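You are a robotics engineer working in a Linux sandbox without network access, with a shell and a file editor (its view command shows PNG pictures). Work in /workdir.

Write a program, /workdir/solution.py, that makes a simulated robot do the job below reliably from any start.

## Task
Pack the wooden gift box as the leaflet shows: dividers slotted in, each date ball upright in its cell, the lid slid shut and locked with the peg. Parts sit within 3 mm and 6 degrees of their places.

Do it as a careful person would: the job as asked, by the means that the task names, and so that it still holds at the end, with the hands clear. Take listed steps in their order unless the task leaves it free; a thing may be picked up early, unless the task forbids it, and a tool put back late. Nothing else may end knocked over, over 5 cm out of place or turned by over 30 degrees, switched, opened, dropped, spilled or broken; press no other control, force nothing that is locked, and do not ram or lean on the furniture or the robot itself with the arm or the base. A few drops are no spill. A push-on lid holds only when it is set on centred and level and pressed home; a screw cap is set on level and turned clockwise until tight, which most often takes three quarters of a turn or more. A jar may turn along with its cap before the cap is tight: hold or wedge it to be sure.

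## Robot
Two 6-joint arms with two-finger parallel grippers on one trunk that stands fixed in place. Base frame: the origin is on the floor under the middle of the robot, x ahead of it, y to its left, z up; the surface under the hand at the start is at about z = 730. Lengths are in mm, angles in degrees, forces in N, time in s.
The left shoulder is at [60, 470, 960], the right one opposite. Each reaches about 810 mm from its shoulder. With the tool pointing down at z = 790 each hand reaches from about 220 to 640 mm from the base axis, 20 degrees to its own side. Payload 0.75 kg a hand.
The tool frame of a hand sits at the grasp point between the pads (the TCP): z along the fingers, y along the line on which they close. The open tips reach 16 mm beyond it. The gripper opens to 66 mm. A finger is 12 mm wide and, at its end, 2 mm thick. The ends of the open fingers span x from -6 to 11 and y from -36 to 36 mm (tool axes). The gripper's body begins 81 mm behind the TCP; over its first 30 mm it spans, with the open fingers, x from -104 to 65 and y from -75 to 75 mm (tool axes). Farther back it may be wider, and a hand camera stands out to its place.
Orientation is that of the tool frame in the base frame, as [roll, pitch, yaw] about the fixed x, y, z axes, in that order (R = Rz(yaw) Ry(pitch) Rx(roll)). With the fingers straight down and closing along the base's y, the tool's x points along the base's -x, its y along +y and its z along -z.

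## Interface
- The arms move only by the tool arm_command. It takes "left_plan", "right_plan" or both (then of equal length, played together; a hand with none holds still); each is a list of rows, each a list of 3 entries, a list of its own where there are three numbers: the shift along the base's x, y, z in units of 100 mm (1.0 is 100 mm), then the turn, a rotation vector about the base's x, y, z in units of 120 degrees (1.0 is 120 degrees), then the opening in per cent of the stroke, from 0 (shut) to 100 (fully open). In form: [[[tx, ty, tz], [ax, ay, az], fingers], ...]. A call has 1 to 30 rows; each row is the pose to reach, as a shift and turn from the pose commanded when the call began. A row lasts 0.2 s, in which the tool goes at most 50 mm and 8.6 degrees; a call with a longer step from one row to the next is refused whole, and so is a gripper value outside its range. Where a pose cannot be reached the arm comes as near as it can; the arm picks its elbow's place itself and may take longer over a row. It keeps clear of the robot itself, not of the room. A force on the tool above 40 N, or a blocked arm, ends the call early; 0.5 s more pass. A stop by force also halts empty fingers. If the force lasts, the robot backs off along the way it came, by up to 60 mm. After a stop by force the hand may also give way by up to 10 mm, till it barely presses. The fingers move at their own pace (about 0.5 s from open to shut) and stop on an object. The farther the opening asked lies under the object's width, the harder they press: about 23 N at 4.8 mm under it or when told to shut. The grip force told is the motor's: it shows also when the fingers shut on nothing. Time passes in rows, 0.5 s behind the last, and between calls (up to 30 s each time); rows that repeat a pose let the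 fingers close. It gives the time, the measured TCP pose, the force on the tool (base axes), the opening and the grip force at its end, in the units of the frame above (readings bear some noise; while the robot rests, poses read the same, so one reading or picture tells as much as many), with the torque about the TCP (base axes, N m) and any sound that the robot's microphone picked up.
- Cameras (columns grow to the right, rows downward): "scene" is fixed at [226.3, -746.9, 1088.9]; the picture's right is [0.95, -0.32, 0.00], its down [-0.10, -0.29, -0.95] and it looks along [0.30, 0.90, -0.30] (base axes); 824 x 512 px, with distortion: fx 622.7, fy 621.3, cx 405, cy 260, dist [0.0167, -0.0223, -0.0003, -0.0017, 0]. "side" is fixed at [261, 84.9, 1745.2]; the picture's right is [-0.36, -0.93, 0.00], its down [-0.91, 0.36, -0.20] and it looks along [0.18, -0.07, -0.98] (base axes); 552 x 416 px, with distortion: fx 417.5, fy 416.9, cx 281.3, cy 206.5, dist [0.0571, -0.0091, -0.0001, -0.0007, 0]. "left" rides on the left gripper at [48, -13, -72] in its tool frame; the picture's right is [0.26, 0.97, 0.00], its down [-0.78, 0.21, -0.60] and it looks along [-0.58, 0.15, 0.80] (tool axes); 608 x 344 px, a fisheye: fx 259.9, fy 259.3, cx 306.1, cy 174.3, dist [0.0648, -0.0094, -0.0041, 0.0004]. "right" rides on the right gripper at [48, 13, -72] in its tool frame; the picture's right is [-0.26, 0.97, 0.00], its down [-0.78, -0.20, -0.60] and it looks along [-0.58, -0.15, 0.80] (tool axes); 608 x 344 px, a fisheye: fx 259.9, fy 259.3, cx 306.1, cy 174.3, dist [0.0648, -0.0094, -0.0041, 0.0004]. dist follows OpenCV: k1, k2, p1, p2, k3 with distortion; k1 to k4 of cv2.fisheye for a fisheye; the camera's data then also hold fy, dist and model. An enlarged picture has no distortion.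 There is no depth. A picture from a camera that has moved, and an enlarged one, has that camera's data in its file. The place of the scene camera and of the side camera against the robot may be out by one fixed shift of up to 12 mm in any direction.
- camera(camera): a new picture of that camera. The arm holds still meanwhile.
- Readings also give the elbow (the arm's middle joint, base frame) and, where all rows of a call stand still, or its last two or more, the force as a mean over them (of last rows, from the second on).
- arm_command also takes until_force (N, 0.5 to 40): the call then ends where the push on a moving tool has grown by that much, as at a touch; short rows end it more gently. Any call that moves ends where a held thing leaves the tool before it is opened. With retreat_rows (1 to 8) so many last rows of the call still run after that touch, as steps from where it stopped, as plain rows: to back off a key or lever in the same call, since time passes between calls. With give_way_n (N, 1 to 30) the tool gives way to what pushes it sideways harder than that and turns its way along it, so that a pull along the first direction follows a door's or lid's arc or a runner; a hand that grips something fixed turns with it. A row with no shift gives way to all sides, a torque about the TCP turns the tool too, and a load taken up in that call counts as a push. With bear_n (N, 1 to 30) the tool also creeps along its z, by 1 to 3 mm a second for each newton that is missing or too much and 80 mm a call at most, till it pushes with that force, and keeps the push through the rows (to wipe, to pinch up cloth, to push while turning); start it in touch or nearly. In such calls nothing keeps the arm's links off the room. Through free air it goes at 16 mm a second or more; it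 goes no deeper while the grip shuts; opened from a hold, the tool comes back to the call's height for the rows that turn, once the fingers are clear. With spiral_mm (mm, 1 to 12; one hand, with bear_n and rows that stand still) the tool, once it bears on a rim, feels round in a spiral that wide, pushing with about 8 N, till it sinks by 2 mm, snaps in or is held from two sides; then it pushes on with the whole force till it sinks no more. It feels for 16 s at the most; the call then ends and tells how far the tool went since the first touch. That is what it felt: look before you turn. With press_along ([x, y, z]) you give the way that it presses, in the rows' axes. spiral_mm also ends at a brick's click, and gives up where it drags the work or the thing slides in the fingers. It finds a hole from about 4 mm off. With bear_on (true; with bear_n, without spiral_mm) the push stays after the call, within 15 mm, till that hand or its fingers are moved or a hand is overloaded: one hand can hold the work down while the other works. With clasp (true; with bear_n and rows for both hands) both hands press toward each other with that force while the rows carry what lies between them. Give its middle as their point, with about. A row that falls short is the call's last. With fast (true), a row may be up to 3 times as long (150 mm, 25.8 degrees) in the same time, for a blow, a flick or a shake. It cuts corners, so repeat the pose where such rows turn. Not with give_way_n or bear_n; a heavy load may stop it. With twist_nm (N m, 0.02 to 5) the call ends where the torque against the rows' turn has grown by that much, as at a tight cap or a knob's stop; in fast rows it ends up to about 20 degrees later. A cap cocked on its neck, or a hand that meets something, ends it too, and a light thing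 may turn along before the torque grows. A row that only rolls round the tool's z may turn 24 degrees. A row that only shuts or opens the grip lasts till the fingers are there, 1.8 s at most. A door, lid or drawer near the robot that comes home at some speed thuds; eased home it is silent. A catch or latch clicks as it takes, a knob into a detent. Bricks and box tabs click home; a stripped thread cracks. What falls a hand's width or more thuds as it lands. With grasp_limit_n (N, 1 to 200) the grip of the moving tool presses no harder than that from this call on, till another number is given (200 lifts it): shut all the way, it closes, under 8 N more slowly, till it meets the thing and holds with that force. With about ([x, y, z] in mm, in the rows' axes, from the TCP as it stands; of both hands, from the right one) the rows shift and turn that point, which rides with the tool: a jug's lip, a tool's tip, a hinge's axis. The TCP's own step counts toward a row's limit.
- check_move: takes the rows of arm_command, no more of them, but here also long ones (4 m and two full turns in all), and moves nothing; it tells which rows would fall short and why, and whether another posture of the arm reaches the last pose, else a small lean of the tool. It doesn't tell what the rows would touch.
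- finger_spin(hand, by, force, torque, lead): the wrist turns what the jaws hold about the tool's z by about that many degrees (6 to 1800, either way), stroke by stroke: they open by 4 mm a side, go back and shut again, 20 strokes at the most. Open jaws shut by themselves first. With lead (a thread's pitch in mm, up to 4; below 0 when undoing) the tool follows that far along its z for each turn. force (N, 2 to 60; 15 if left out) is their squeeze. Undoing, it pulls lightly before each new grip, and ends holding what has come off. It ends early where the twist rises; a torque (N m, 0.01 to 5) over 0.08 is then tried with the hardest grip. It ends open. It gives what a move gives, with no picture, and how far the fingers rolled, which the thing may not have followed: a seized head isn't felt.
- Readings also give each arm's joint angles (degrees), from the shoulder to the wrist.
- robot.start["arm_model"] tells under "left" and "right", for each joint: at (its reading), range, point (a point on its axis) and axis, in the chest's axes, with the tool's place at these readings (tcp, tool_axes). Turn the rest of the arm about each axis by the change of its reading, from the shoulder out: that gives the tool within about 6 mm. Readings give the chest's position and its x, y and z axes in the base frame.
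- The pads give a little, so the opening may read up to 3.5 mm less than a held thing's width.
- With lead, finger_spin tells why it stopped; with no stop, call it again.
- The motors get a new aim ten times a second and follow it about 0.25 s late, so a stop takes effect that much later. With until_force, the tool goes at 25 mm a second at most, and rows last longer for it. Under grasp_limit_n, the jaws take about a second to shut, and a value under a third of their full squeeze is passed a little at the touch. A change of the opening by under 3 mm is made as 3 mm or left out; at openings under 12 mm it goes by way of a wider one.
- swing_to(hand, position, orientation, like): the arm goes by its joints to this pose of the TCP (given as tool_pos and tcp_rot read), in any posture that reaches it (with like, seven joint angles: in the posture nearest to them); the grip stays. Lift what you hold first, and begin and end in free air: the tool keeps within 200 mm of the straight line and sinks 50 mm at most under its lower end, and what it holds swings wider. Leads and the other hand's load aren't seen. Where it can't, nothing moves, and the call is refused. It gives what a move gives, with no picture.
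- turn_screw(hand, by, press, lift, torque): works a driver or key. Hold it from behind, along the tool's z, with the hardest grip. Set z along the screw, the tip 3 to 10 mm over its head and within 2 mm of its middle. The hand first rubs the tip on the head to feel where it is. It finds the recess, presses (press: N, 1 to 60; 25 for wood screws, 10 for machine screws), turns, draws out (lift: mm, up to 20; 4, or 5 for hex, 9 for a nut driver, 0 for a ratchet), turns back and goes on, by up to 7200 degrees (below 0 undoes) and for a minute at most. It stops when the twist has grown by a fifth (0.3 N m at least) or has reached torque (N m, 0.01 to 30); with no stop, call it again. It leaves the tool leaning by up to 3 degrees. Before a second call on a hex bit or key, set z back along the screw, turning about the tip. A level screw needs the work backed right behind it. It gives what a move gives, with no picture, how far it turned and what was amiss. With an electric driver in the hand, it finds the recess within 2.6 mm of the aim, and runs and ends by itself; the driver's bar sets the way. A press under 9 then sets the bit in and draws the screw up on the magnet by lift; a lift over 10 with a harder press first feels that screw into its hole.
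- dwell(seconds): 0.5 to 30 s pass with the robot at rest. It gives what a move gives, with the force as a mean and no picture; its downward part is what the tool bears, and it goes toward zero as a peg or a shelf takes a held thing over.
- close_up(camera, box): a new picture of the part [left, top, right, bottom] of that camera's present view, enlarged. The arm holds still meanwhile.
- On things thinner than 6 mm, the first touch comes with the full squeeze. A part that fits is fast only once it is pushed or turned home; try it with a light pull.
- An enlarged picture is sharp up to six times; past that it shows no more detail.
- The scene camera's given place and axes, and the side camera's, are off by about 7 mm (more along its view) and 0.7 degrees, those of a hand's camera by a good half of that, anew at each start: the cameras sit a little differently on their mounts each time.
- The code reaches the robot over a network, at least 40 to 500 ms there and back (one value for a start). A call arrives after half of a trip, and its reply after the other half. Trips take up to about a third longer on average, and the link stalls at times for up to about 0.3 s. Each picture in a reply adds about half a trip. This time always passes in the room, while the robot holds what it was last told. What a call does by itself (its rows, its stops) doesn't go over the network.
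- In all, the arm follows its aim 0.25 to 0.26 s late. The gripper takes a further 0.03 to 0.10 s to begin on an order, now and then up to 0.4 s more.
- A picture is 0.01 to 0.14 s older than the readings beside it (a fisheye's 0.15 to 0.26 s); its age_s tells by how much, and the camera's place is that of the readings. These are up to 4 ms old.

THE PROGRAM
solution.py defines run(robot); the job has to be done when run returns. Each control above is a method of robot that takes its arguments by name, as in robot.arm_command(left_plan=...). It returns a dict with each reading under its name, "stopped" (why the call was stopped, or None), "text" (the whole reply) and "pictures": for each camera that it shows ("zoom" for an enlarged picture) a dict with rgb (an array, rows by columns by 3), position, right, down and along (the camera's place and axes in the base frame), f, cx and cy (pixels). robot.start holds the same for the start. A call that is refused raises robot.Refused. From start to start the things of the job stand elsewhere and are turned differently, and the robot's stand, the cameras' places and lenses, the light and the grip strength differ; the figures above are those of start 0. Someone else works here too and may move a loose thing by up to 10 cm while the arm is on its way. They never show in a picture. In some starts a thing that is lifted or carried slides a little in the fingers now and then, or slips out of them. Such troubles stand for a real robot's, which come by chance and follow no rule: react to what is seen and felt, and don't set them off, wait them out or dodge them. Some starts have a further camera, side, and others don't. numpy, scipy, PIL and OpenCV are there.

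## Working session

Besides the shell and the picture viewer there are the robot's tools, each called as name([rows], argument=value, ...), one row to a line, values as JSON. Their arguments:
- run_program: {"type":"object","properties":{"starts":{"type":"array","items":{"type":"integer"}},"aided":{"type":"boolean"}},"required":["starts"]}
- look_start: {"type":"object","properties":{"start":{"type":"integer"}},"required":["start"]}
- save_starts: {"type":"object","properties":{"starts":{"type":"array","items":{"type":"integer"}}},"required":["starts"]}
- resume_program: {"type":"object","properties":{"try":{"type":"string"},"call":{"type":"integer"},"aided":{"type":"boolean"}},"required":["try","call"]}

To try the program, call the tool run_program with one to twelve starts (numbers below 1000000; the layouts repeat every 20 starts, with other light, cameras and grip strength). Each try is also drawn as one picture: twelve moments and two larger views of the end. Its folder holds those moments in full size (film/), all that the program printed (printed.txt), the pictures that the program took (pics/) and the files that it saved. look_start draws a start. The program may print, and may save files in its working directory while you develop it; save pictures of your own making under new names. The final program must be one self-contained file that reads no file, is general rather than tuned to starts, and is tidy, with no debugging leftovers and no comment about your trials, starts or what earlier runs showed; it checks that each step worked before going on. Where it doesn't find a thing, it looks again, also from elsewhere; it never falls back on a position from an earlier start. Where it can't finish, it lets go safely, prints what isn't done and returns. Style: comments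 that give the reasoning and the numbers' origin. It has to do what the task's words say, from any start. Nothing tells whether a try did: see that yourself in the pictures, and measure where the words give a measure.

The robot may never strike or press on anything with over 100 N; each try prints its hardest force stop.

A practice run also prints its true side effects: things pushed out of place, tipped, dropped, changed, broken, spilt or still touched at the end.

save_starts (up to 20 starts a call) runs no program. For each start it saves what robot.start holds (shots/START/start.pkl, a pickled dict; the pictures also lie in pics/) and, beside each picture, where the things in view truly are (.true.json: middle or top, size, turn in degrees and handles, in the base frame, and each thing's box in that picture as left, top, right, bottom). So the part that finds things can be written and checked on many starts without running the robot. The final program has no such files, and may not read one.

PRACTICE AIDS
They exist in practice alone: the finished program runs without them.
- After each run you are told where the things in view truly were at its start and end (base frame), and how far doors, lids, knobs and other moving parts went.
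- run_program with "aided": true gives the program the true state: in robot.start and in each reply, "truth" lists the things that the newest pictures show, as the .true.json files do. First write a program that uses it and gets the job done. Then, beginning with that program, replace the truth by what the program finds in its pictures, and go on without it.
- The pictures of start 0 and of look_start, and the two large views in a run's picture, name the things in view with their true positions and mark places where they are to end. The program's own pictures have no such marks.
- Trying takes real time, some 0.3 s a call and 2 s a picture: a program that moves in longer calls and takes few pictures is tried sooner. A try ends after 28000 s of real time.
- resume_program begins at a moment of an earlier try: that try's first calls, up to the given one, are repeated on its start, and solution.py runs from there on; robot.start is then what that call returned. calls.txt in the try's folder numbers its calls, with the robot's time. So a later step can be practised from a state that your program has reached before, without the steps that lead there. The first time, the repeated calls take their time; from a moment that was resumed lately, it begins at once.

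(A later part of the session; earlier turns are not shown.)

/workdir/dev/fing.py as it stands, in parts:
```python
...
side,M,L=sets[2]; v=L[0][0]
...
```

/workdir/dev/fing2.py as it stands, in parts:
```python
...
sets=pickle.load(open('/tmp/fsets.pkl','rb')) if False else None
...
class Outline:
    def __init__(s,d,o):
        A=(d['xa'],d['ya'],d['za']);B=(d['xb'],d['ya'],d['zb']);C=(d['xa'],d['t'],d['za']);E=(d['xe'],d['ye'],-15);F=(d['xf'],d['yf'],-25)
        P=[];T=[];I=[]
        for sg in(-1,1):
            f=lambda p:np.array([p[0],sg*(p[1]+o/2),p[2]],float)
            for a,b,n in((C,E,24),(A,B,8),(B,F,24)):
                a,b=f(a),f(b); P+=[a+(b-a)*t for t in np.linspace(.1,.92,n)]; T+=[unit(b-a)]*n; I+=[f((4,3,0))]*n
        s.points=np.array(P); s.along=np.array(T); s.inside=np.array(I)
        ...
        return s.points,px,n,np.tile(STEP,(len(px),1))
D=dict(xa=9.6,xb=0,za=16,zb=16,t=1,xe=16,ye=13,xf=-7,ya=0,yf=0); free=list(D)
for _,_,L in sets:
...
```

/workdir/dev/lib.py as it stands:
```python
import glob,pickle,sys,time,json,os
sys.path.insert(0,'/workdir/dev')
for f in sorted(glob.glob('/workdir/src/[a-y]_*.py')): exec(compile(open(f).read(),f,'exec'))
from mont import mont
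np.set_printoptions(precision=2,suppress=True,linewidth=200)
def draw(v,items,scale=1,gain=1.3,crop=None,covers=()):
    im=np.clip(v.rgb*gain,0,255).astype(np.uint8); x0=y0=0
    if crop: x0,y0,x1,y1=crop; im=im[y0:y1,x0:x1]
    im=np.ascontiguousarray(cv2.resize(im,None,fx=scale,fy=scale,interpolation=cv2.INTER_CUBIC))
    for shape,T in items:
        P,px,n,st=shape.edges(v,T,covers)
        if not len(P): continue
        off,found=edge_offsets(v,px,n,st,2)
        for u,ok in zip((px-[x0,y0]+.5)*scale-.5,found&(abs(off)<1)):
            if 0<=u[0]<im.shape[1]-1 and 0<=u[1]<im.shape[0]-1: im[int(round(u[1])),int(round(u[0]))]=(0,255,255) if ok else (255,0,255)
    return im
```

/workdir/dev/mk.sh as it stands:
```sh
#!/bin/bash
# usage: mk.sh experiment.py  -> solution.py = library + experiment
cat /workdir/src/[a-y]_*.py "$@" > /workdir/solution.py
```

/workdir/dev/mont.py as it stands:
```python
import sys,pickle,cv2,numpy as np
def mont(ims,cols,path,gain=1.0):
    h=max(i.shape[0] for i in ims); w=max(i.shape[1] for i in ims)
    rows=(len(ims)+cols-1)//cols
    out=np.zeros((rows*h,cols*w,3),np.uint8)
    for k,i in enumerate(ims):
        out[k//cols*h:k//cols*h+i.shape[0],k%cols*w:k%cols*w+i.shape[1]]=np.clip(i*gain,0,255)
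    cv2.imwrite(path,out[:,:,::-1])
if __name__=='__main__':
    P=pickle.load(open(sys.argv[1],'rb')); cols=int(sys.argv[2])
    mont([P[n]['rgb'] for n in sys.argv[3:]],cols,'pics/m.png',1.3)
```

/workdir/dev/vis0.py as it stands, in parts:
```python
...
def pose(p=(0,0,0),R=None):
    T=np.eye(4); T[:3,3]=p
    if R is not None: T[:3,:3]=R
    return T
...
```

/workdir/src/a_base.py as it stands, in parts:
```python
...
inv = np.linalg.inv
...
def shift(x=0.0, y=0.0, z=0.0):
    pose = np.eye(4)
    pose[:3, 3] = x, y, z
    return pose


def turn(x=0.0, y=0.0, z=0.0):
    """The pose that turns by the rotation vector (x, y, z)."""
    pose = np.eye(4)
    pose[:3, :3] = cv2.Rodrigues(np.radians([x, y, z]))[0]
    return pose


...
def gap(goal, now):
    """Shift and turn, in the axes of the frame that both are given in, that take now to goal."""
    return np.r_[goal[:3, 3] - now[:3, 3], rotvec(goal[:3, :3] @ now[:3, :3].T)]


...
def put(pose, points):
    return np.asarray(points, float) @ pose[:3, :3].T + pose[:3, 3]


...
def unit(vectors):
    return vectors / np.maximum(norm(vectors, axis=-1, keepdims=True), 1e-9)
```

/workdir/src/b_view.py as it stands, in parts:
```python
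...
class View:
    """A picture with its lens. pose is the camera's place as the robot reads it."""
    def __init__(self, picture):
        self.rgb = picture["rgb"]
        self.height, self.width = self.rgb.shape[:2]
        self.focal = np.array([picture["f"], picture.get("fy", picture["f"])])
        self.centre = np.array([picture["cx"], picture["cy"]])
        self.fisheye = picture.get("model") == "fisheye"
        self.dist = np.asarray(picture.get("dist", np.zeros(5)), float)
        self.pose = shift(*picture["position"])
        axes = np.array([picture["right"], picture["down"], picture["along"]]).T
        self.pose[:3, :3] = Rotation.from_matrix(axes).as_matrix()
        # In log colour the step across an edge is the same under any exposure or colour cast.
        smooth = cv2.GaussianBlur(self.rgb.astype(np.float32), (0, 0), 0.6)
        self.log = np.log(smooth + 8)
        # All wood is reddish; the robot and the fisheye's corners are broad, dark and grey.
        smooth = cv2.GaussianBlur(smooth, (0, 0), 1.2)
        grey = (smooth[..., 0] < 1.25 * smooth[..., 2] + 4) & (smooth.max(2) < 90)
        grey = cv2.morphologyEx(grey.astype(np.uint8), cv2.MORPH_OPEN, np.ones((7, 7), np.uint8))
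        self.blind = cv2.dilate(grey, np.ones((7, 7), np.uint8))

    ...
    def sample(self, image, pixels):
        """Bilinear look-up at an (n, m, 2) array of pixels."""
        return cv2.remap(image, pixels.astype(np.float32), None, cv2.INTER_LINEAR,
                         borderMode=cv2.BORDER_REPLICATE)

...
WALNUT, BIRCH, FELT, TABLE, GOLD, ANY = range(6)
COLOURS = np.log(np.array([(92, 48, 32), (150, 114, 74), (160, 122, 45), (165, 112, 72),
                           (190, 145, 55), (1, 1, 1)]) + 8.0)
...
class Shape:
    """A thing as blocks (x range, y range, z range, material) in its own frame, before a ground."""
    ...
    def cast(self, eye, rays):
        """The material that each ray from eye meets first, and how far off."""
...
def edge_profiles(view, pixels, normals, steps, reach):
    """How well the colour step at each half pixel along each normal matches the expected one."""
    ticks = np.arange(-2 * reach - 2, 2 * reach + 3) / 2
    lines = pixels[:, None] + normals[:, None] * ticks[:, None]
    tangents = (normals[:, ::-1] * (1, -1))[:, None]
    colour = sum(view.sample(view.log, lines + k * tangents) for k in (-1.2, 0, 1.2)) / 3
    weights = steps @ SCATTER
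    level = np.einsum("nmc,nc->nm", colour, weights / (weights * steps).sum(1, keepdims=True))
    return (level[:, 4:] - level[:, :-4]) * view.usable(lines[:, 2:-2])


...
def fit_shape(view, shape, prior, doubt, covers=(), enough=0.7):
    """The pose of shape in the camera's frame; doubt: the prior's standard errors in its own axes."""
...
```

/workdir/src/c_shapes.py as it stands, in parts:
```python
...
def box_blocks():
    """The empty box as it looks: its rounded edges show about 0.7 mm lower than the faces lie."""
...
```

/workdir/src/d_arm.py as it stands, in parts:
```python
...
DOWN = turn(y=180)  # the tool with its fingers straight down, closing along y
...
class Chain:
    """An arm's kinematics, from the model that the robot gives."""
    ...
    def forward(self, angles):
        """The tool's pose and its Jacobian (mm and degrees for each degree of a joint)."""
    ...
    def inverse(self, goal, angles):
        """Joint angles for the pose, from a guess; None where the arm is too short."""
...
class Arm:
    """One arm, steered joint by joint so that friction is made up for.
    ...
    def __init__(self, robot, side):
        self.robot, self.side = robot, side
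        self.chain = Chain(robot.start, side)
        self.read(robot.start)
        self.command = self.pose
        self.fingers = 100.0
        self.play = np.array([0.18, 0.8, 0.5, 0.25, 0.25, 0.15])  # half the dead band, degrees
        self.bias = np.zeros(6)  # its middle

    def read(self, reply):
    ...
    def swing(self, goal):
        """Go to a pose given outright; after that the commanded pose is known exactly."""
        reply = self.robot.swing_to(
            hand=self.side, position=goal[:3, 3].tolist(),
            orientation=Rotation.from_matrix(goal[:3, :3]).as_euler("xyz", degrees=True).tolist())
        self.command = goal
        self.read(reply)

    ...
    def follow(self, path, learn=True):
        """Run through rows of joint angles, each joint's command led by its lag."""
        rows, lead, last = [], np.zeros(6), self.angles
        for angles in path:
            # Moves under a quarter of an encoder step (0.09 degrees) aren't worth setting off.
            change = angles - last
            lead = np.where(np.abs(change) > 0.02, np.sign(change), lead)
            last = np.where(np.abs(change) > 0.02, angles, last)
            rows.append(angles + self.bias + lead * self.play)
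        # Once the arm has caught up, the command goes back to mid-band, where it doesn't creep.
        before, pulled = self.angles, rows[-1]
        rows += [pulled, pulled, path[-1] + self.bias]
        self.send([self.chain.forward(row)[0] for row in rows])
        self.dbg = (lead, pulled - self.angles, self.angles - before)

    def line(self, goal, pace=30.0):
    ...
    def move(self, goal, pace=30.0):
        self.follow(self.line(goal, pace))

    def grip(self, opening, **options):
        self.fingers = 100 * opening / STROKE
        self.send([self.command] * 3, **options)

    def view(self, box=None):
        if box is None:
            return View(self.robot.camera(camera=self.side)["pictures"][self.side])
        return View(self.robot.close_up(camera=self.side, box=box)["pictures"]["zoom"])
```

View /workdir/pics/m.png

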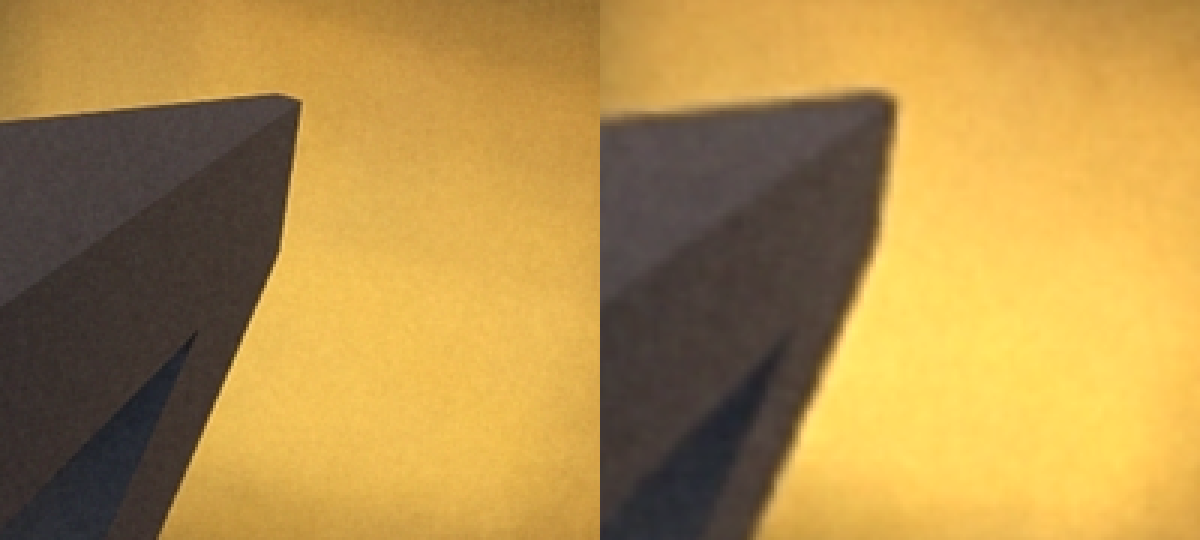

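```bash
cd /workdir; python3 - <<'EOF'
s=open('src/b_view.py').read()
s=s.replace('''        self.centre = np.array([picture["cx"], picture["cy"]])
        self.fisheye = picture.get("model") == "fisheye"
''','''        self.fisheye = picture.get("model") == "fisheye"
        # A fisheye's centre counts from the corner of the first pixel, not from its middle.
        self.centre = np.array([picture["cx"], picture["cy"]]) - 0.5 * self.fisheye
''')
s=s.replace('''        # In log colour the step across an edge is the same under any exposure or colour cast.
        smooth = cv2.GaussianBlur(self.rgb.astype(np.float32), (0, 0), 0.6)
        self.log = np.log(smooth + 8)
''','''        smooth = cv2.GaussianBlur(self.rgb.astype(np.float32), (0, 0), 0.6)
        self.colour = smooth + 8  # the 8 keeps the noise of dark pixels out of the ratios
''')
s=s.replace('''    colour = sum(view.sample(view.log, lines + k * tangents) for k in (-1.2, 0, 1.2)) / 3
''','''    colour = sum(view.sample(view.colour, lines + k * tangents) for k in (-1.2, 0, 1.2)) / 3
    # Ratios are the same under any exposure or tint. A logarithm would draw a blurred edge toward
    # its dark side, so the short profiles that place an edge are divided by their mean instead.
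    colour = colour / colour.mean(1, keepdims=True) if reach < 5 else np.log(colour)
''')
open('src/b_view.py','w').write(s)
EOF
python3 dev/fing2.py 2>&1 | grep -v -i warn | tail -22 | cut -c1-220;  python3 dev/boxfit.py | grep -v z1 | cut -c1-60; python3 dev/dims.py | tail -2
```

```text
0.246 6794 {'xa': 9.11, 'xb': -0.86, 'za': 16.16, 'zb': 16.14, 't': 1.47, 'xe': 15.26, 'ye': 15.35, 'xf': -15.19, 'ya': 0.17, 'yf': 3.99}
0.293 6765 {'xa': 9.12, 'xb': -0.86, 'za': 16.21, 'zb': 16.11, 't': 1.32, 'xe': 15.28, 'ye': 15.21, 'xf': -15.09, 'ya': 0.2, 'yf': 3.99}
[[ 2.56 -2.4   0.7   0.    0.02  0.13]
 [ 0.68 -0.14 -4.22  0.1  -0.21  0.19]
 [-1.8  -0.98 -3.99 -0.37 -0.09 -0.53]
 [ 4.02 -0.29 -4.68  0.31  0.29  0.21]
 [-3.1   2.12 -0.61 -0.07 -0.17 -0.23]
 [ 1.55 -0.15  0.74  0.15  0.1   0.52]
 [-0.92  0.14  0.4  -0.2  -0.11  0.07]
 [ 4.22  0.61  0.11 -0.01  0.2   0.47]] [-0.    0.01 -0.   -0.01  0.    0.13] [2.96 2.26 3.83 0.16 0.13 0.31]
[[0.15, -0.02, -0.3, 0.97], [-0.04, -0.02, 0.31, 0.88], [0.22, -0.07, -0.73, 0.87], [-0.05, 0.01, 0.15, 0.96]]
[[0.17, 0.09, -1.31, 0.84], [-0.06, 0.01, 0.28, 0.85], [0.38, 0.24, -1.8, 0.81], [-0.0, 0.06, 0.08, 0.85]]
[[0.07, -0.22, -0.19, 0.89], [-0.02, -0.03, 0.2, 0.76], [0.08, -0.18, -0.36, 0.95], [-0.1, -0.04, 0.3, 0.96]]
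[[0.19, 0.11, -1.22, 0.88], [-0.07, -0.03, 0.32, 0.94], [0.49, 0.12, -1.99, 0.83], [-0.02, -0.01, 0.18, 0.96]]
[0.97, 0.84, 0.89, 0.88, 0.99, 0.93, 1.0, 0.87, 0.99, 0.87, 0.99, 0.84, 1.0, 0.86, 0.97, 0.87, 0.94, 0.91, 1.0, 0.86, 0.93, 0.88, 0.91, 0.89, 0.96, 0.93, 0.93, 0.88, 0.96, 0.89, 0.97, 0.89, 0.99, 0.8, 0.91, 0.83, 0.95, 0
66 True [ 0.09  0.19 -0.84 -0.79  0.35  0.12  0.16 -0.37  0.3   0.17]
66 False [ 0.49  0.56 -0.47 -0.09  0.92  0.09 -0.15 -0.68  0.28  0.4 ]
44 True [-0.29  0.06 -0.51 -0.67 -0.09  0.01 -0.09 -0.3   0.24 -0.13]
44 False [-0.42  0.51  0.12  0.11  0.49  0.12  0.3  -0.15  0.52  0.28]
22 True [-0.18 -0.43 -0.19 -0.38 -0.13 -0.02 -0.01 -0.66 -0.01 -0.18]
22 False [-0.39 -0.42  0.71  0.49  0.17  0.01  0.25 -0.9   0.57  0.34]
boxA_f 0.91 613 [ 1.63 -2.14  2.55 -1.66 -0.09  1.47] [0.1  
boxA_z0 0.79 537 [ 1.41 -2.53  2.59 -1.88 -0.17  1.39] [0.06
boxB_f 0.75 720 [ 3.56 -5.91  3.5  -1.44 -0.14  1.65] [0.07 
boxB_z0 0.63 586 [ 3.39 -5.99  3.41 -1.5  -0.08  1.67] [0.05
boxC_f 0.80 445 [-3.48 -0.35  2.27 -0.69  0.43  1.45] [0.09 
boxC_z0 0.66 358 [-3.09 -0.58  2.61 -0.76  0.16  1.34] [0.07
boxD_f 0.81 388 [ 4.93 -0.71  3.4  -1.95 -0.04  1.39] [0.19 
boxD_z0 0.80 288 [ 3.75 -0.58  3.9   0.32  0.52  1.76] [0.12
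boxE_f 0.82 451 [ 4.68  0.89  3.82 -1.57 -0.26  1.85] [0.09 
boxE_z0 0.84 322 [ 4.16  0.57  4.45 -1.62 -0.27  1.77] [0.08
boxF_f 0.70 549 [ 9.84 -2.27  5.1  -0.63 -0.18  2.25] [0.08 
boxF_z0 0.68 570 [ 9.64 -2.25  5.52 -0.89 -0.14  2.23] [0.06
boxG_f 0.76 659 [ 0.31  0.11 -8.01 -0.39  0.2  -0.58] [0.07 
boxG_z0 0.81 735 [ 0.68 -0.18 -7.95 -0.39  0.09 -0.63] [0.05
scene_box 0.69 514 [-1.07 -9.2   4.92  0.66  0.19 -0.1 ] [0.
4 med 0.152 10915
{'ix': '81.61(0.03)', 'iy': '90.71(0.05)', 'oyr': '99.86(0.06)', 'oyl': '105.03(0.06)', 'zf': '6.20(0.06)', 'zl': '29.52(0.06)', 'tl': '3.49(0.02)', 'zw': '45.69(0.07)', 'zg': '49.38(0.15)', 'zt': '54.28(0.05)', 'sx': '26.58(0.03)', 'sy': '29.58(0.04)', 'sw': '2.01(0.02)', 'lipy': '93.77(0.41)'}
```

```bash
cd /workdir; python3 - <<'EOF'
s=open('dev/fing2.py').read()
s=s.replace("D=dict(xa=9.6,xb=0,za=16,zb=16,t=1,xe=16,ye=13,xf=-7,ya=0,yf=0); free=list(D)","D=dict(xa=9.1,xb=-.9,za=16,zb=16,t=1.4,xe=15.3,ye=15.2,xf=-8,ya=0,yf=0); free=['xb','t','xe','ye','xf','ya','yf']\nsets=[(a,b,L[1::2]) for a,b,L in sets[:4]]").replace("d['yf'],-25)","d['yf'],-4)")
open('dev/fing3.py','w').write(s)
EOF
python3 dev/fing3.py 2>&1 | grep -v -i warn | cut -c1-220
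```

```text
0.254 1219 {'xa': 9.1, 'xb': -0.8, 'za': 16.0, 'zb': 16.0, 't': 1.34, 'xe': 15.21, 'ye': 15.18, 'xf': -7.84, 'ya': 0.1, 'yf': 1.98}
0.251 1216 {'xa': 9.1, 'xb': -0.74, 'za': 16.0, 'zb': 16.0, 't': 1.23, 'xe': 15.05, 'ye': 15.51, 'xf': -7.77, 'ya': 0.09, 'yf': 1.97}
[[ 2.46 -2.45  0.62 -0.32 -0.03 -0.01]
 [ 0.57 -0.21 -4.3   0.01 -0.27  0.1 ]
 [-1.9  -0.9  -4.14 -0.29  0.19 -0.46]
 [ 3.95 -0.36 -4.84  0.27  0.16  0.13]] [ 1.27 -0.98 -3.16 -0.08  0.01 -0.06] [2.19 0.89 2.2  0.24 0.18 0.24]
[[-0.03, -0.07, 0.25, 0.84], [-0.05, -0.06, 0.11, 0.9], [-0.03, -0.01, 0.0, 0.92]]
[[-0.01, -0.04, 0.04, 0.88], [0.05, 0.01, -0.19, 0.74], [0.48, 0.18, -1.31, 0.79]]
[[-0.01, -0.08, 0.15, 0.74], [-0.09, -0.08, 0.17, 0.94], [-0.31, 0.03, 0.72, 0.95]]
[[-0.04, 0.02, 0.13, 0.93], [0.01, 0.01, -0.0, 1.0], [0.29, 0.13, -0.7, 0.81]]
[0.84, 0.88, 0.74, 0.93]
66 False [ 0.62  0.21 -0.92 -0.19  0.26  0.1  -0.48 -1.1   0.16  0.22]
44 False [-0.38 -0.24 -0.21  0.08  0.09  0.24 -0.02 -0.82  0.26  0.42]
22 False [-0.61  0.65  0.38  0.42  0.26  0.16 -0.1   0.88  0.27 -0.26]
```

```bash
cd /workdir; cat >> src/c_shapes.py <<'EOF'


class FingerOutline:
    """The three straight edges of each finger's outline as its own camera sees them (tool frame).

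    The numbers come from fitting these edges in pictures at several openings.
    """

    def __init__(self, opening):
        lines = [((9.1, 1.3, 16), (15.2, 15.3, -15), 24), ((9.1, 0.1, 16), (-0.8, 0.1, 16), 10),
                 ((-0.8, 0.1, 16), (-7.8, 2.0, -4), 24)]
        points, along, inside = [], [], []
        for side, (start, end, count) in itertools.product((-1, 1), lines):
            start, end, middle = (np.array([start, end, (4, 3, 0)]) + (0, opening / 2, 0)) * (1, side, 1)
            points += list(start + np.outer(np.linspace(0.1, 0.92, count), end - start))
            along += [unit(end - start)] * count
            inside += [middle] * count
        self.points, self.along, self.inside = np.array(points), np.array(along), np.array(inside)

    def edges(self, view, pose, covers=()):
        pixels = view.pixels(put(pose, self.points))
        ahead = view.pixels(put(pose, self.points + 0.1 * self.along))
        normals = unit(ahead - pixels)[:, ::-1] * (1, -1)
        outward = pixels - view.pixels(put(pose, self.inside))
        normals *= np.sign((normals * outward).sum(1))[:, None]
        step = COLOURS[TABLE] - np.log([53.0, 53.0, 54.0])  # wood against the fingers' grey
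        return self.points, pixels, normals, np.tile(step, (len(pixels), 1))


def hand_shape(opening):
    """The fingers as stacks of blocks, a little too large: what they may hide (tool frame)."""
    blocks = []
    for side in (-1, 1):
        for low, high in zip((11, 5, -2, -10, -20, -30, -45), (17, 11, 5, -2, -10, -20, -30)):
            back = 16 - low
            blocks.append(((-2 - 0.35 * back, 10.5 + 0.2 * back + 9 * (low < -30)),
                           (side * (opening / 2 - 1), side * (opening / 2 + min(2 + 0.45 * back, 24))),
                           (low, high), ANY))
        blocks.append(((-25, 30), (side * (opening / 2 - 1), side * (opening / 2 + 24)), (-81, -36), ANY))
    return Shape(blocks)
EOF
python3 - <<'EOF'
s=open('/workdir/src/d_arm.py').read()
s=s.replace('''        self.bias = np.zeros(6)  # its middle
''','''        self.bias = np.array([0, -1.0, -0.4, 0, 0, 0])  # its middle: shoulder and elbow sag
        self.eye = inv(self.pose) @ View(robot.start["pictures"][side]).pose
''')
s=s.replace('''        self.dbg = (lead, pulled - self.angles, self.angles - before)
''','''        if learn and not self.reply["stopped"]:
            # A joint that ran shows its lag; one that stuck only shows that its lag is larger.
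            miss = pulled - self.angles - self.bias - lead * self.play
            ran = lead * (self.angles - before) > 0.1
            miss = np.clip(miss * (ran | (miss * lead > 0)) * np.abs(lead), -0.6, 0.6)
            self.bias += 0.45 * miss
            self.play = np.clip(self.play + 0.15 * miss * lead, 0.08, 1.5)
        self.dbg = (lead, pulled - self.angles, self.angles - before)
''')
s+='''
    def calibrate_eye(self):
        """Find the camera's true place on the hand from the outline of the open fingers."""
        view = self.view([180, 60, 440, 260])
        view.blind[:] = 0
        fit = fit_shape(view, FingerOutline(self.opening), inv(self.eye), [3, 3, 4, 0.3, 0.3, 0.3])
        self.eye = inv(fit.pose)
        return fit

    def look(self, box=None):
        view = self.view(box)
        view.pose = self.pose @ self.eye
        view.covers = [(hand_shape(self.opening), inv(self.eye))]
        return view
'''
open('/workdir/src/d_arm.py','w').write(s)
EOF
cat > dev/e2.py <<'EOF'
import pickle
np.set_printoptions(precision=2,suppress=True,linewidth=200)
def run(robot):
    out={'pics':{},'log':[],'start':{k:v for k,v in robot.start.items() if k!='pictures'}}
    L=Arm(robot,'left'); R=Arm(robot,'right')
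    L.swing(shift(400,200,950)@DOWN); R.swing(shift(420,-300,900)@DOWN)
    for A in (L,R): print(A.calibrate_eye().share,A.eye[:3,3])
    S=Shape(box_blocks())
    def truth():
        r=robot.camera(camera='scene'); t=[t for t in r['truth'] if 'box' in t['name']][0]; print(t['centre'],t['yaw'])
        return shift(t['centre'][0],t['centre'][1],730)@turn(z=t['yaw']+90)@shift(0,-2.5,0)
    W=truth()
    def see(A,W,d=[8,8,6,2,2,2]):
        v=A.look(); f=fit_shape(v,S,inv(v.pose)@W,d,v.covers); return v.pose@f.pose,f
    G=shift(-86,0,47)@turn(x=-15)@turn(z=-90)@DOWN
    L.move(W@shift(0,0,80)@G); Wl,f=see(L,W); print(f.share)
    L.grip(30); L.move(Wl@shift(0,0,35)@G); Wl,f=see(L,Wl); print(f.share)
    L.move(Wl@G,10); L.move(Wl@G); print(gap(L.pose,Wl@G)); L.grip(0); L.grip(0); print(L.reply['text'])
    T=shift(400,30,730)
    L.move(T@inv(W)@L.pose,8); print(L.reply['text']); W=truth()
    L.grip(30); L.move(shift(0,0,80)@L.pose); L.grip(66); W=truth()
    rng=np.random.default_rng(1)
    for A,s in((L,1),(R,-1)):
        n=0
        while n<22:
            g=W@shift(rng.uniform(-90,60),rng.uniform(-60,100)*s,rng.uniform(100,200))@turn(rng.uniform(-20,5)*s,rng.uniform(-15,10),0)@turn(z=s*rng.uniform(-100,40))@DOWN
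            q=A.chain.inverse(g,A.angles)
            if q is None or q[1]>62 or q[2]<25: continue
            n+=1; A.move(g); e=gap(A.pose,g); Wa,f=see(A,W)
            out['log'].append(dict(side=A.side,q=A.angles,pose=A.pose,tool=inv(Wa)@A.pose,W=W,share=f.share,spread=f.spread,e=e,dbg=A.dbg,bias=A.bias.copy(),play=A.play.copy()))
        A.move(shift(350,280*s,980)@DOWN)
    pickle.dump(out,open('out.pkl','wb'))
EOF
dev/mk.sh dev/e2.py
```

```text
(no output)
```

run_program(starts=[3,15], aided=true)

```text
start 3: the program ran to its end; ended at 185 s after 110 calls; force stops 0; side effects: none; picture: runs/006_start3/film.png
truly, at the start (base frame, mm): wooden gift box middle [479.0, 50.0, 757.0], turned -89.0 degrees; long divider middle [419.0, 290.0, 752.0], turned -90.0 degrees; short divider middle [355.0, 290.0, 752.0], turned -90.0 degrees; long divider middle [451.0, 290.0, 752.0], turned -90.0 degrees; short divider middle [387.0, 290.0, 752.0], turned -90.0 degrees; coconut date ball middle [448.0, -135.0, 756.0], turned -90.0 degrees; coconut date ball middle [448.0, -205.0, 756.0], turned -90.0 degrees; coconut date ball middle [448.0, -275.0, 756.0], turned -90.0 degrees; pistachio date ball middle [523.0, -135.0, 756.0], turned -90.0 degrees; pistachio date ball middle [523.0, -205.0, 756.0], turned -90.0 degrees; pistachio date ball middle [523.0, -275.0, 756.0], turned -90.0 degrees; cocoa date ball middle [598.0, -135.0, 756.0], turned -90.0 degrees; cocoa date ball middle [598.0, -205.0, 756.0], turned -90.0 degrees; cocoa date ball middle [598.0, -275.0, 756.0], turned -90.0 degrees; sliding window lid middle [570.0, 290.0, 757.0], turned -90.0 degrees; brass peg middle [383.0, -291.0, 760.0], turned -90.0 degrees
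truly, at the end (base frame, mm): wooden gift box middle [403.0, 37.0, 757.0], turned -90.0 degrees; long divider middle [419.0, 290.0, 752.0], turned -90.0 degrees; short divider middle [355.0, 290.0, 752.0], turned -90.0 degrees; long divider middle [451.0, 290.0, 752.0], turned -90.0 degrees; short divider middle [387.0, 290.0, 752.0], turned -90.0 degrees; coconut date ball middle [448.0, -135.0, 756.0], turned -90.0 degrees; coconut date ball middle [448.0, -205.0, 756.0], turned -90.0 degrees; coconut date ball middle [448.0, -275.0, 756.0], turned -90.0 degrees; pistachio date ball middle [523.0, -135.0, 756.0], turned -90.0 degrees; pistachio date ball middle [523.0, -205.0, 756.0], turned -90.0 degrees; pistachio date ball middle [523.0, -275.0, 756.0], turned -90.0 degrees; cocoa date ball middle [598.0, -135.0, 756.0], turned -90.0 degrees; cocoa date ball middle [598.0, -205.0, 756.0], turned -90.0 degrees; cocoa date ball middle [598.0, -275.0, 756.0], turned -90.0 degrees; sliding window lid middle [570.0, 290.0, 757.0], turned -90.0 degrees; brass peg middle [383.0, -291.0, 760.0], turned -90.0 degrees
0.8793103448275862 [ 50.6  -15.96 -72.22]
0.7758620689655172 [ 49.93  17.42 -77.18]
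[479.0, 50.0, 757.0] -89.0
0.8970917225950783
0.8178807947019867
[ 1.04 -1.73  0.34 -0.36 -0.31  0.09]
clock: 17.4
left_tool_pos: [393.0, 41.9, 787.5]
left_tcp_rot: [-179.3, 19.9, 88.5]
left_contact_force: [-3.8, 2.6, -0.4]
left_mean force: [-3.08, 2.75, -0.06]
left_ft_torque: [-0.35, -0.2, 0.12]
left_opening: 8.6
left_grasp_force: 25.8
left_joint angles: [46.9, 42.0, 0.0, 82.0, 20.8, 44.0, -58.3]
left_elbow: [227.0, 290.9, 1143.0]
right_tool_pos: [418.0, -300.6, 896.1]
right_tcp_rot: [-179.9, -0.5, -179.9]
right_contact_force: [-1.2, -0.5, 2.2]
right_mean force: [-1.06, -0.56, 1.96]
right_ft_torque: [0.0, 0.11, -0.01]
right_opening: 65.9
right_grasp_force: 0.1
right_joint angles: [25.3, 14.4, 0.0, 103.4, 0.1, 62.7, 25.1]
right_elbow: [180.0, -413.9, 1236.1]
left joints allow a turn about the tool's z of: [110.0, -230.0]
chest position: [-0.0, -0.1, 960.1]
chest axes: [[1.0, 0.0, 0.0], [0.0, 1.0, 0.0], [0.0, 0.0, 1.0]]
clock: 21.0
left_tool_pos: [318.4, 28.5, 787.0]
left_tcp_rot: [-179.4, 19.8, 88.3]
left_contact_force: [1.2, 0.8, -0.1]
left_ft_torque: [0.07, -0.2, 0.09]
left_opening: 8.6
left_grasp_force: 25.2
left_joint angles: [54.9, 36.4, 0.0, 93.2, 20.8, 36.5, -52.3]
left_elbow: [190.1, 285.1, 1165.8]
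right_tool_pos: [417.6, -300.9, 895.9]
right_tcp_rot: [-179.8, -0.5, -179.9]
right_contact_force: [-2.7, -2.4, 2.2]
right_ft_torque: [0.02, 0.02, -0.01]
right_opening: 65.9
right_grasp_force: 0.0
right_joint angles: [25.3, 14.4, 0.0, 103.4, 0.1, 62.7, 25.1]
right_elbow: [180.0, -412.8, 1236.1]
left joints allow a turn about the tool's z of: [120.0, -220.0]
chest position: [-0.0, -0.1, 960.1]
chest axes: [[1.0, 0.0, 0.0], [0.0, 1.0, 0.0], [0.0, 0.0, 1.0]]
[403.0, 37.0, 758.0] -90.0
[403.0, 37.0, 757.0] -90.0

start 15: the program ran to its end; ended at 187 s after 110 calls; force stops 0; side effects: none; picture: runs/006_start15/film.png
truly, at the start (base frame, mm): wooden gift box middle [539.0, 28.0, 757.0], turned -100.0 degrees; long divider middle [404.0, 315.0, 752.0], turned -87.0 degrees; short divider middle [340.0, 313.0, 752.0], turned -87.0 degrees; long divider middle [436.0, 317.0, 752.0], turned -87.0 degrees; short divider middle [372.0, 314.0, 752.0], turned -87.0 degrees; coconut date ball middle [426.0, -152.0, 756.0], turned -90.0 degrees; coconut date ball middle [426.0, -222.0, 756.0], turned -90.0 degrees; coconut date ball middle [426.0, -292.0, 756.0], turned -90.0 degrees; pistachio date ball middle [501.0, -153.0, 756.0], turned -90.0 degrees; pistachio date ball middle [501.0, -223.0, 756.0], turned -90.0 degrees; pistachio date ball middle [501.0, -293.0, 756.0], turned -90.0 degrees; cocoa date ball middle [576.0, -153.0, 756.0], turned -90.0 degrees; cocoa date ball middle [576.0, -223.0, 756.0], turned -90.0 degrees; cocoa date ball middle [576.0, -293.0, 756.0], turned -90.0 degrees; sliding window lid middle [555.0, 322.0, 757.0], turned -87.0 degrees; brass peg middle [361.0, -307.0, 760.0], turned -90.0 degrees
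truly, at the end (base frame, mm): wooden gift box middle [398.0, 36.0, 757.0], turned -90.0 degrees; long divider middle [404.0, 315.0, 752.0], turned -87.0 degrees; short divider middle [340.0, 313.0, 752.0], turned -87.0 degrees; long divider middle [436.0, 317.0, 752.0], turned -87.0 degrees; short divider middle [372.0, 314.0, 752.0], turned -87.0 degrees; coconut date ball middle [426.0, -152.0, 756.0], turned -90.0 degrees; coconut date ball middle [426.0, -222.0, 756.0], turned -90.0 degrees; coconut date ball middle [426.0, -292.0, 756.0], turned -90.0 degrees; pistachio date ball middle [501.0, -153.0, 756.0], turned -90.0 degrees; pistachio date ball middle [501.0, -223.0, 756.0], turned -90.0 degrees; pistachio date ball middle [501.0, -293.0, 756.0], turned -90.0 degrees; cocoa date ball middle [576.0, -153.0, 756.0], turned -90.0 degrees; cocoa date ball middle [576.0, -223.0, 756.0], turned -90.0 degrees; cocoa date ball middle [576.0, -293.0, 756.0], turned -90.0 degrees; sliding window lid middle [555.0, 322.0, 757.0], turned -87.0 degrees; brass peg middle [361.0, -307.0, 760.0], turned -90.0 degrees
0.9137931034482759 [ 48.32  -8.24 -79.14]
0.8620689655172413 [ 49.75  10.62 -74.78]
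[539.0, 28.0, 757.0] -100.0
0.8066666666666666
0.8686131386861314
[ 1.04 -1.7   1.35 -0.22 -0.34 -0.  ]
clock: 18.2
left_tool_pos: [453.9, 43.2, 783.1]
left_tcp_rot: [-175.9, 16.6, 85.7]
left_contact_force: [1.4, -1.2, -0.4]
left_mean force: [1.48, -1.3, 0.19]
left_ft_torque: [0.02, 0.23, -0.02]
left_opening: 8.8
left_grasp_force: 22.8
left_joint angles: [42.0, 53.9, 0.0, 58.5, 17.7, 61.8, -60.6]
left_elbow: [266.0, 284.1, 1088.2]
right_tool_pos: [418.0, -300.7, 896.2]
right_tcp_rot: [-179.6, -0.7, -179.8]
right_contact_force: [-2.8, -0.6, 1.0]
right_mean force: [-1.92, -0.53, 2.38]
right_ft_torque: [-0.05, 0.11, -0.03]
right_opening: 66.1
right_grasp_force: 0.1
right_joint angles: [25.4, 14.6, 0.0, 103.1, 0.0, 63.2, 25.2]
right_elbow: [179.8, -413.1, 1235.1]
left joints allow a turn about the tool's z of: [110.0, -230.0]
chest position: [0.1, -0.1, 960.1]
chest axes: [[1.0, 0.0, 0.0], [0.0, 1.0, 0.0], [0.0, 0.0, 1.0]]
clock: 23.0
left_tool_pos: [316.0, 36.3, 780.9]
left_tcp_rot: [-176.1, 16.3, 96.5]
left_contact_force: [4.0, -3.1, -0.3]
left_ft_torque: [0.18, 0.24, -0.05]
left_opening: 8.8
left_grasp_force: 22.8
left_joint angles: [55.1, 37.1, 0.0, 92.5, 17.8, 39.3, -41.8]
left_elbow: [190.9, 282.9, 1162.9]
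right_tool_pos: [417.7, -300.8, 895.8]
right_tcp_rot: [-179.6, -0.8, -179.8]
right_contact_force: [-2.3, -1.1, 2.0]
right_ft_torque: [-0.01, 0.05, 0.0]
right_opening: 66.1
right_grasp_force: 0.2
right_joint angles: [25.4, 14.6, 0.0, 103.1, 0.0, 63.2, 25.2]
right_elbow: [181.0, -412.9, 1235.1]
left joints allow a turn about the tool's z of: [130.0, -210.0]
chest position: [0.1, -0.1, 960.1]
chest axes: [[1.0, 0.0, 0.0], [0.0, 1.0, 0.0], [0.0, 0.0, 1.0]]
[399.0, 36.0, 757.0] -90.0
[398.0, 36.0, 757.0] -90.0
```

```bash
cd /workdir; cat > dev/a4.py <<'EOF'
from lib import *
for run in ['006_start3','006_start15']:
    o=pickle.load(open(f'runs/{run}/out.pkl','rb'))
    for side in('left','right'):
        K=Chain(o['start'],side); L=[l for l in o['log'] if l['side']==side and l['share']>.6 and l['spread'][3:].max()<.3]
        W=L[0]['W']; E=np.array([gap(W@l['tool'],l['pose']) for l in L])
        print(run,side,len(L),'raw mean',E.mean(0),'sd',E.std(0)); e=np.array([l['e'] for l in L]); print('   track',e.mean(0),e.std(0),'bias',L[-1]['bias'],'play',L[-1]['play'])
        def res(x,comp):
            r=[]
            for l in L:
                q=l['q']+x[:6]; 
                if comp:
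                    J=K.forward(l['q'])[1]; q=q+x[9:12]@np.eye(6)[[1,2,4]]*(-J[2,[0,1,2,3,4,5]]/8)
                r.append(gap(W@shift(x[6],x[7])@turn(z=x[8])@l['tool'],K.forward(q)[0])*[1,1,1,3,3,3])
            return np.r_[np.ravel(r),x[:6]*.3,x[6:9]*1,x[9:]*.3]
        for comp in(0,1):
            s=least_squares(res,np.zeros(12),args=(comp,),loss='soft_l1'); print('   fit',s.x,'res sd',s.fun[:6*len(L)].reshape(-1,6).std(0)/[1,1,1,3,3,3])
EOF
python3 dev/a4.py
```

```text
006_start3 left 17 raw mean [ 1.78  0.78 -6.83  4.04 -2.32  3.73] sd [4.3  1.37 2.37 1.03 1.27 0.83]
   track [-0.11  0.13  0.06 -0.03  0.02 -0.03] [1.56 1.21 1.92 0.14 0.17 0.23] bias [ 0.06 -1.09 -0.66 -0.1   0.01  0.19] play [0.08 0.79 0.27 0.26 0.11 0.13]
   fit [ 1.3   0.74 -0.27 -5.83  0.97  7.33 -1.49  5.25  0.34  0.    0.    0.  ] res sd [4.86 1.48 1.63 0.35 0.91 0.1 ]
   fit [ 1.36  1.25  0.53 -5.84  1.03  7.33 -1.38  4.2   0.27 -0.26 -1.65  1.18] res sd [4.85 1.5  1.58 0.36 0.92 0.09]
006_start3 right 21 raw mean [ 0.86  4.01 -0.05 -1.98 -2.77  1.45] sd [1.25 1.04 1.65 0.37 0.34 0.44]
   track [-0.22 -0.17 -0.41 -0.04  0.03  0.01] [1.37 1.23 2.19 0.2  0.16 0.18] bias [-0.02 -1.37 -0.42 -0.04 -0.08  0.02] play [0.13 0.76 0.23 0.23 0.08 0.17]
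   fit [ 1.16  0.27 -0.42 -3.6   0.28  0.26 -0.76 -3.04  0.28  0.    0.    0.  ] res sd [0.67 0.38 0.73 0.12 0.24 0.11]
   fit [ 1.17  0.26 -0.18 -3.6   0.28  0.27 -0.76 -2.91  0.28  0.03 -0.42  0.69] res sd [0.68 0.38 0.73 0.12 0.24 0.11]
006_start15 left 20 raw mean [-0.82 -5.25 -2.98  1.   -4.1  -4.59] sd [1.12 1.39 1.46 0.49 0.44 0.61]
   track [-0.3  -0.17  0.1  -0.03  0.02 -0.04] [1.12 1.37 1.3  0.24 0.18 0.16] bias [-0.1  -1.17 -0.4   0.02 -0.13  0.06] play [0.09 0.69 0.24 0.18 0.14 0.13]
   fit [ 1.5  -0.04  0.73 -3.44 -2.35 -3.09  0.46 -0.46 -0.72  0.    0.    0.  ] res sd [0.92 0.55 0.69 0.21 0.2  0.15]
   fit [ 1.5   0.2   0.91 -3.45 -2.33 -3.09  0.55 -0.59 -0.73 -0.17 -0.36  0.18] res sd [0.9  0.56 0.66 0.21 0.2  0.15]
006_start15 right 20 raw mean [  2.81 -12.27  -1.11  -2.16   3.1   -0.04] sd [2.92 1.89 1.96 0.35 0.86 0.6 ]
   track [ 0.03 -0.13 -0.24 -0.02  0.03  0.01] [1.18 1.26 2.15 0.3  0.18 0.15] bias [ 0.05 -1.17 -0.52 -0.08 -0.05  0.26] play [0.1  0.94 0.38 0.23 0.11 0.21]
   fit [-1.46  0.3  -0.6   1.64  3.94 -0.08 -0.99 -2.82 -1.67  0.    0.    0.  ] res sd [3.01 0.64 0.89 0.18 0.72 0.24]
   fit [-1.44  0.88 -1.15  1.64  4.   -0.06 -0.96 -2.44 -1.66 -0.4   0.58  0.09] res sd [2.98 0.61 0.88 0.18 0.72 0.24]
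```

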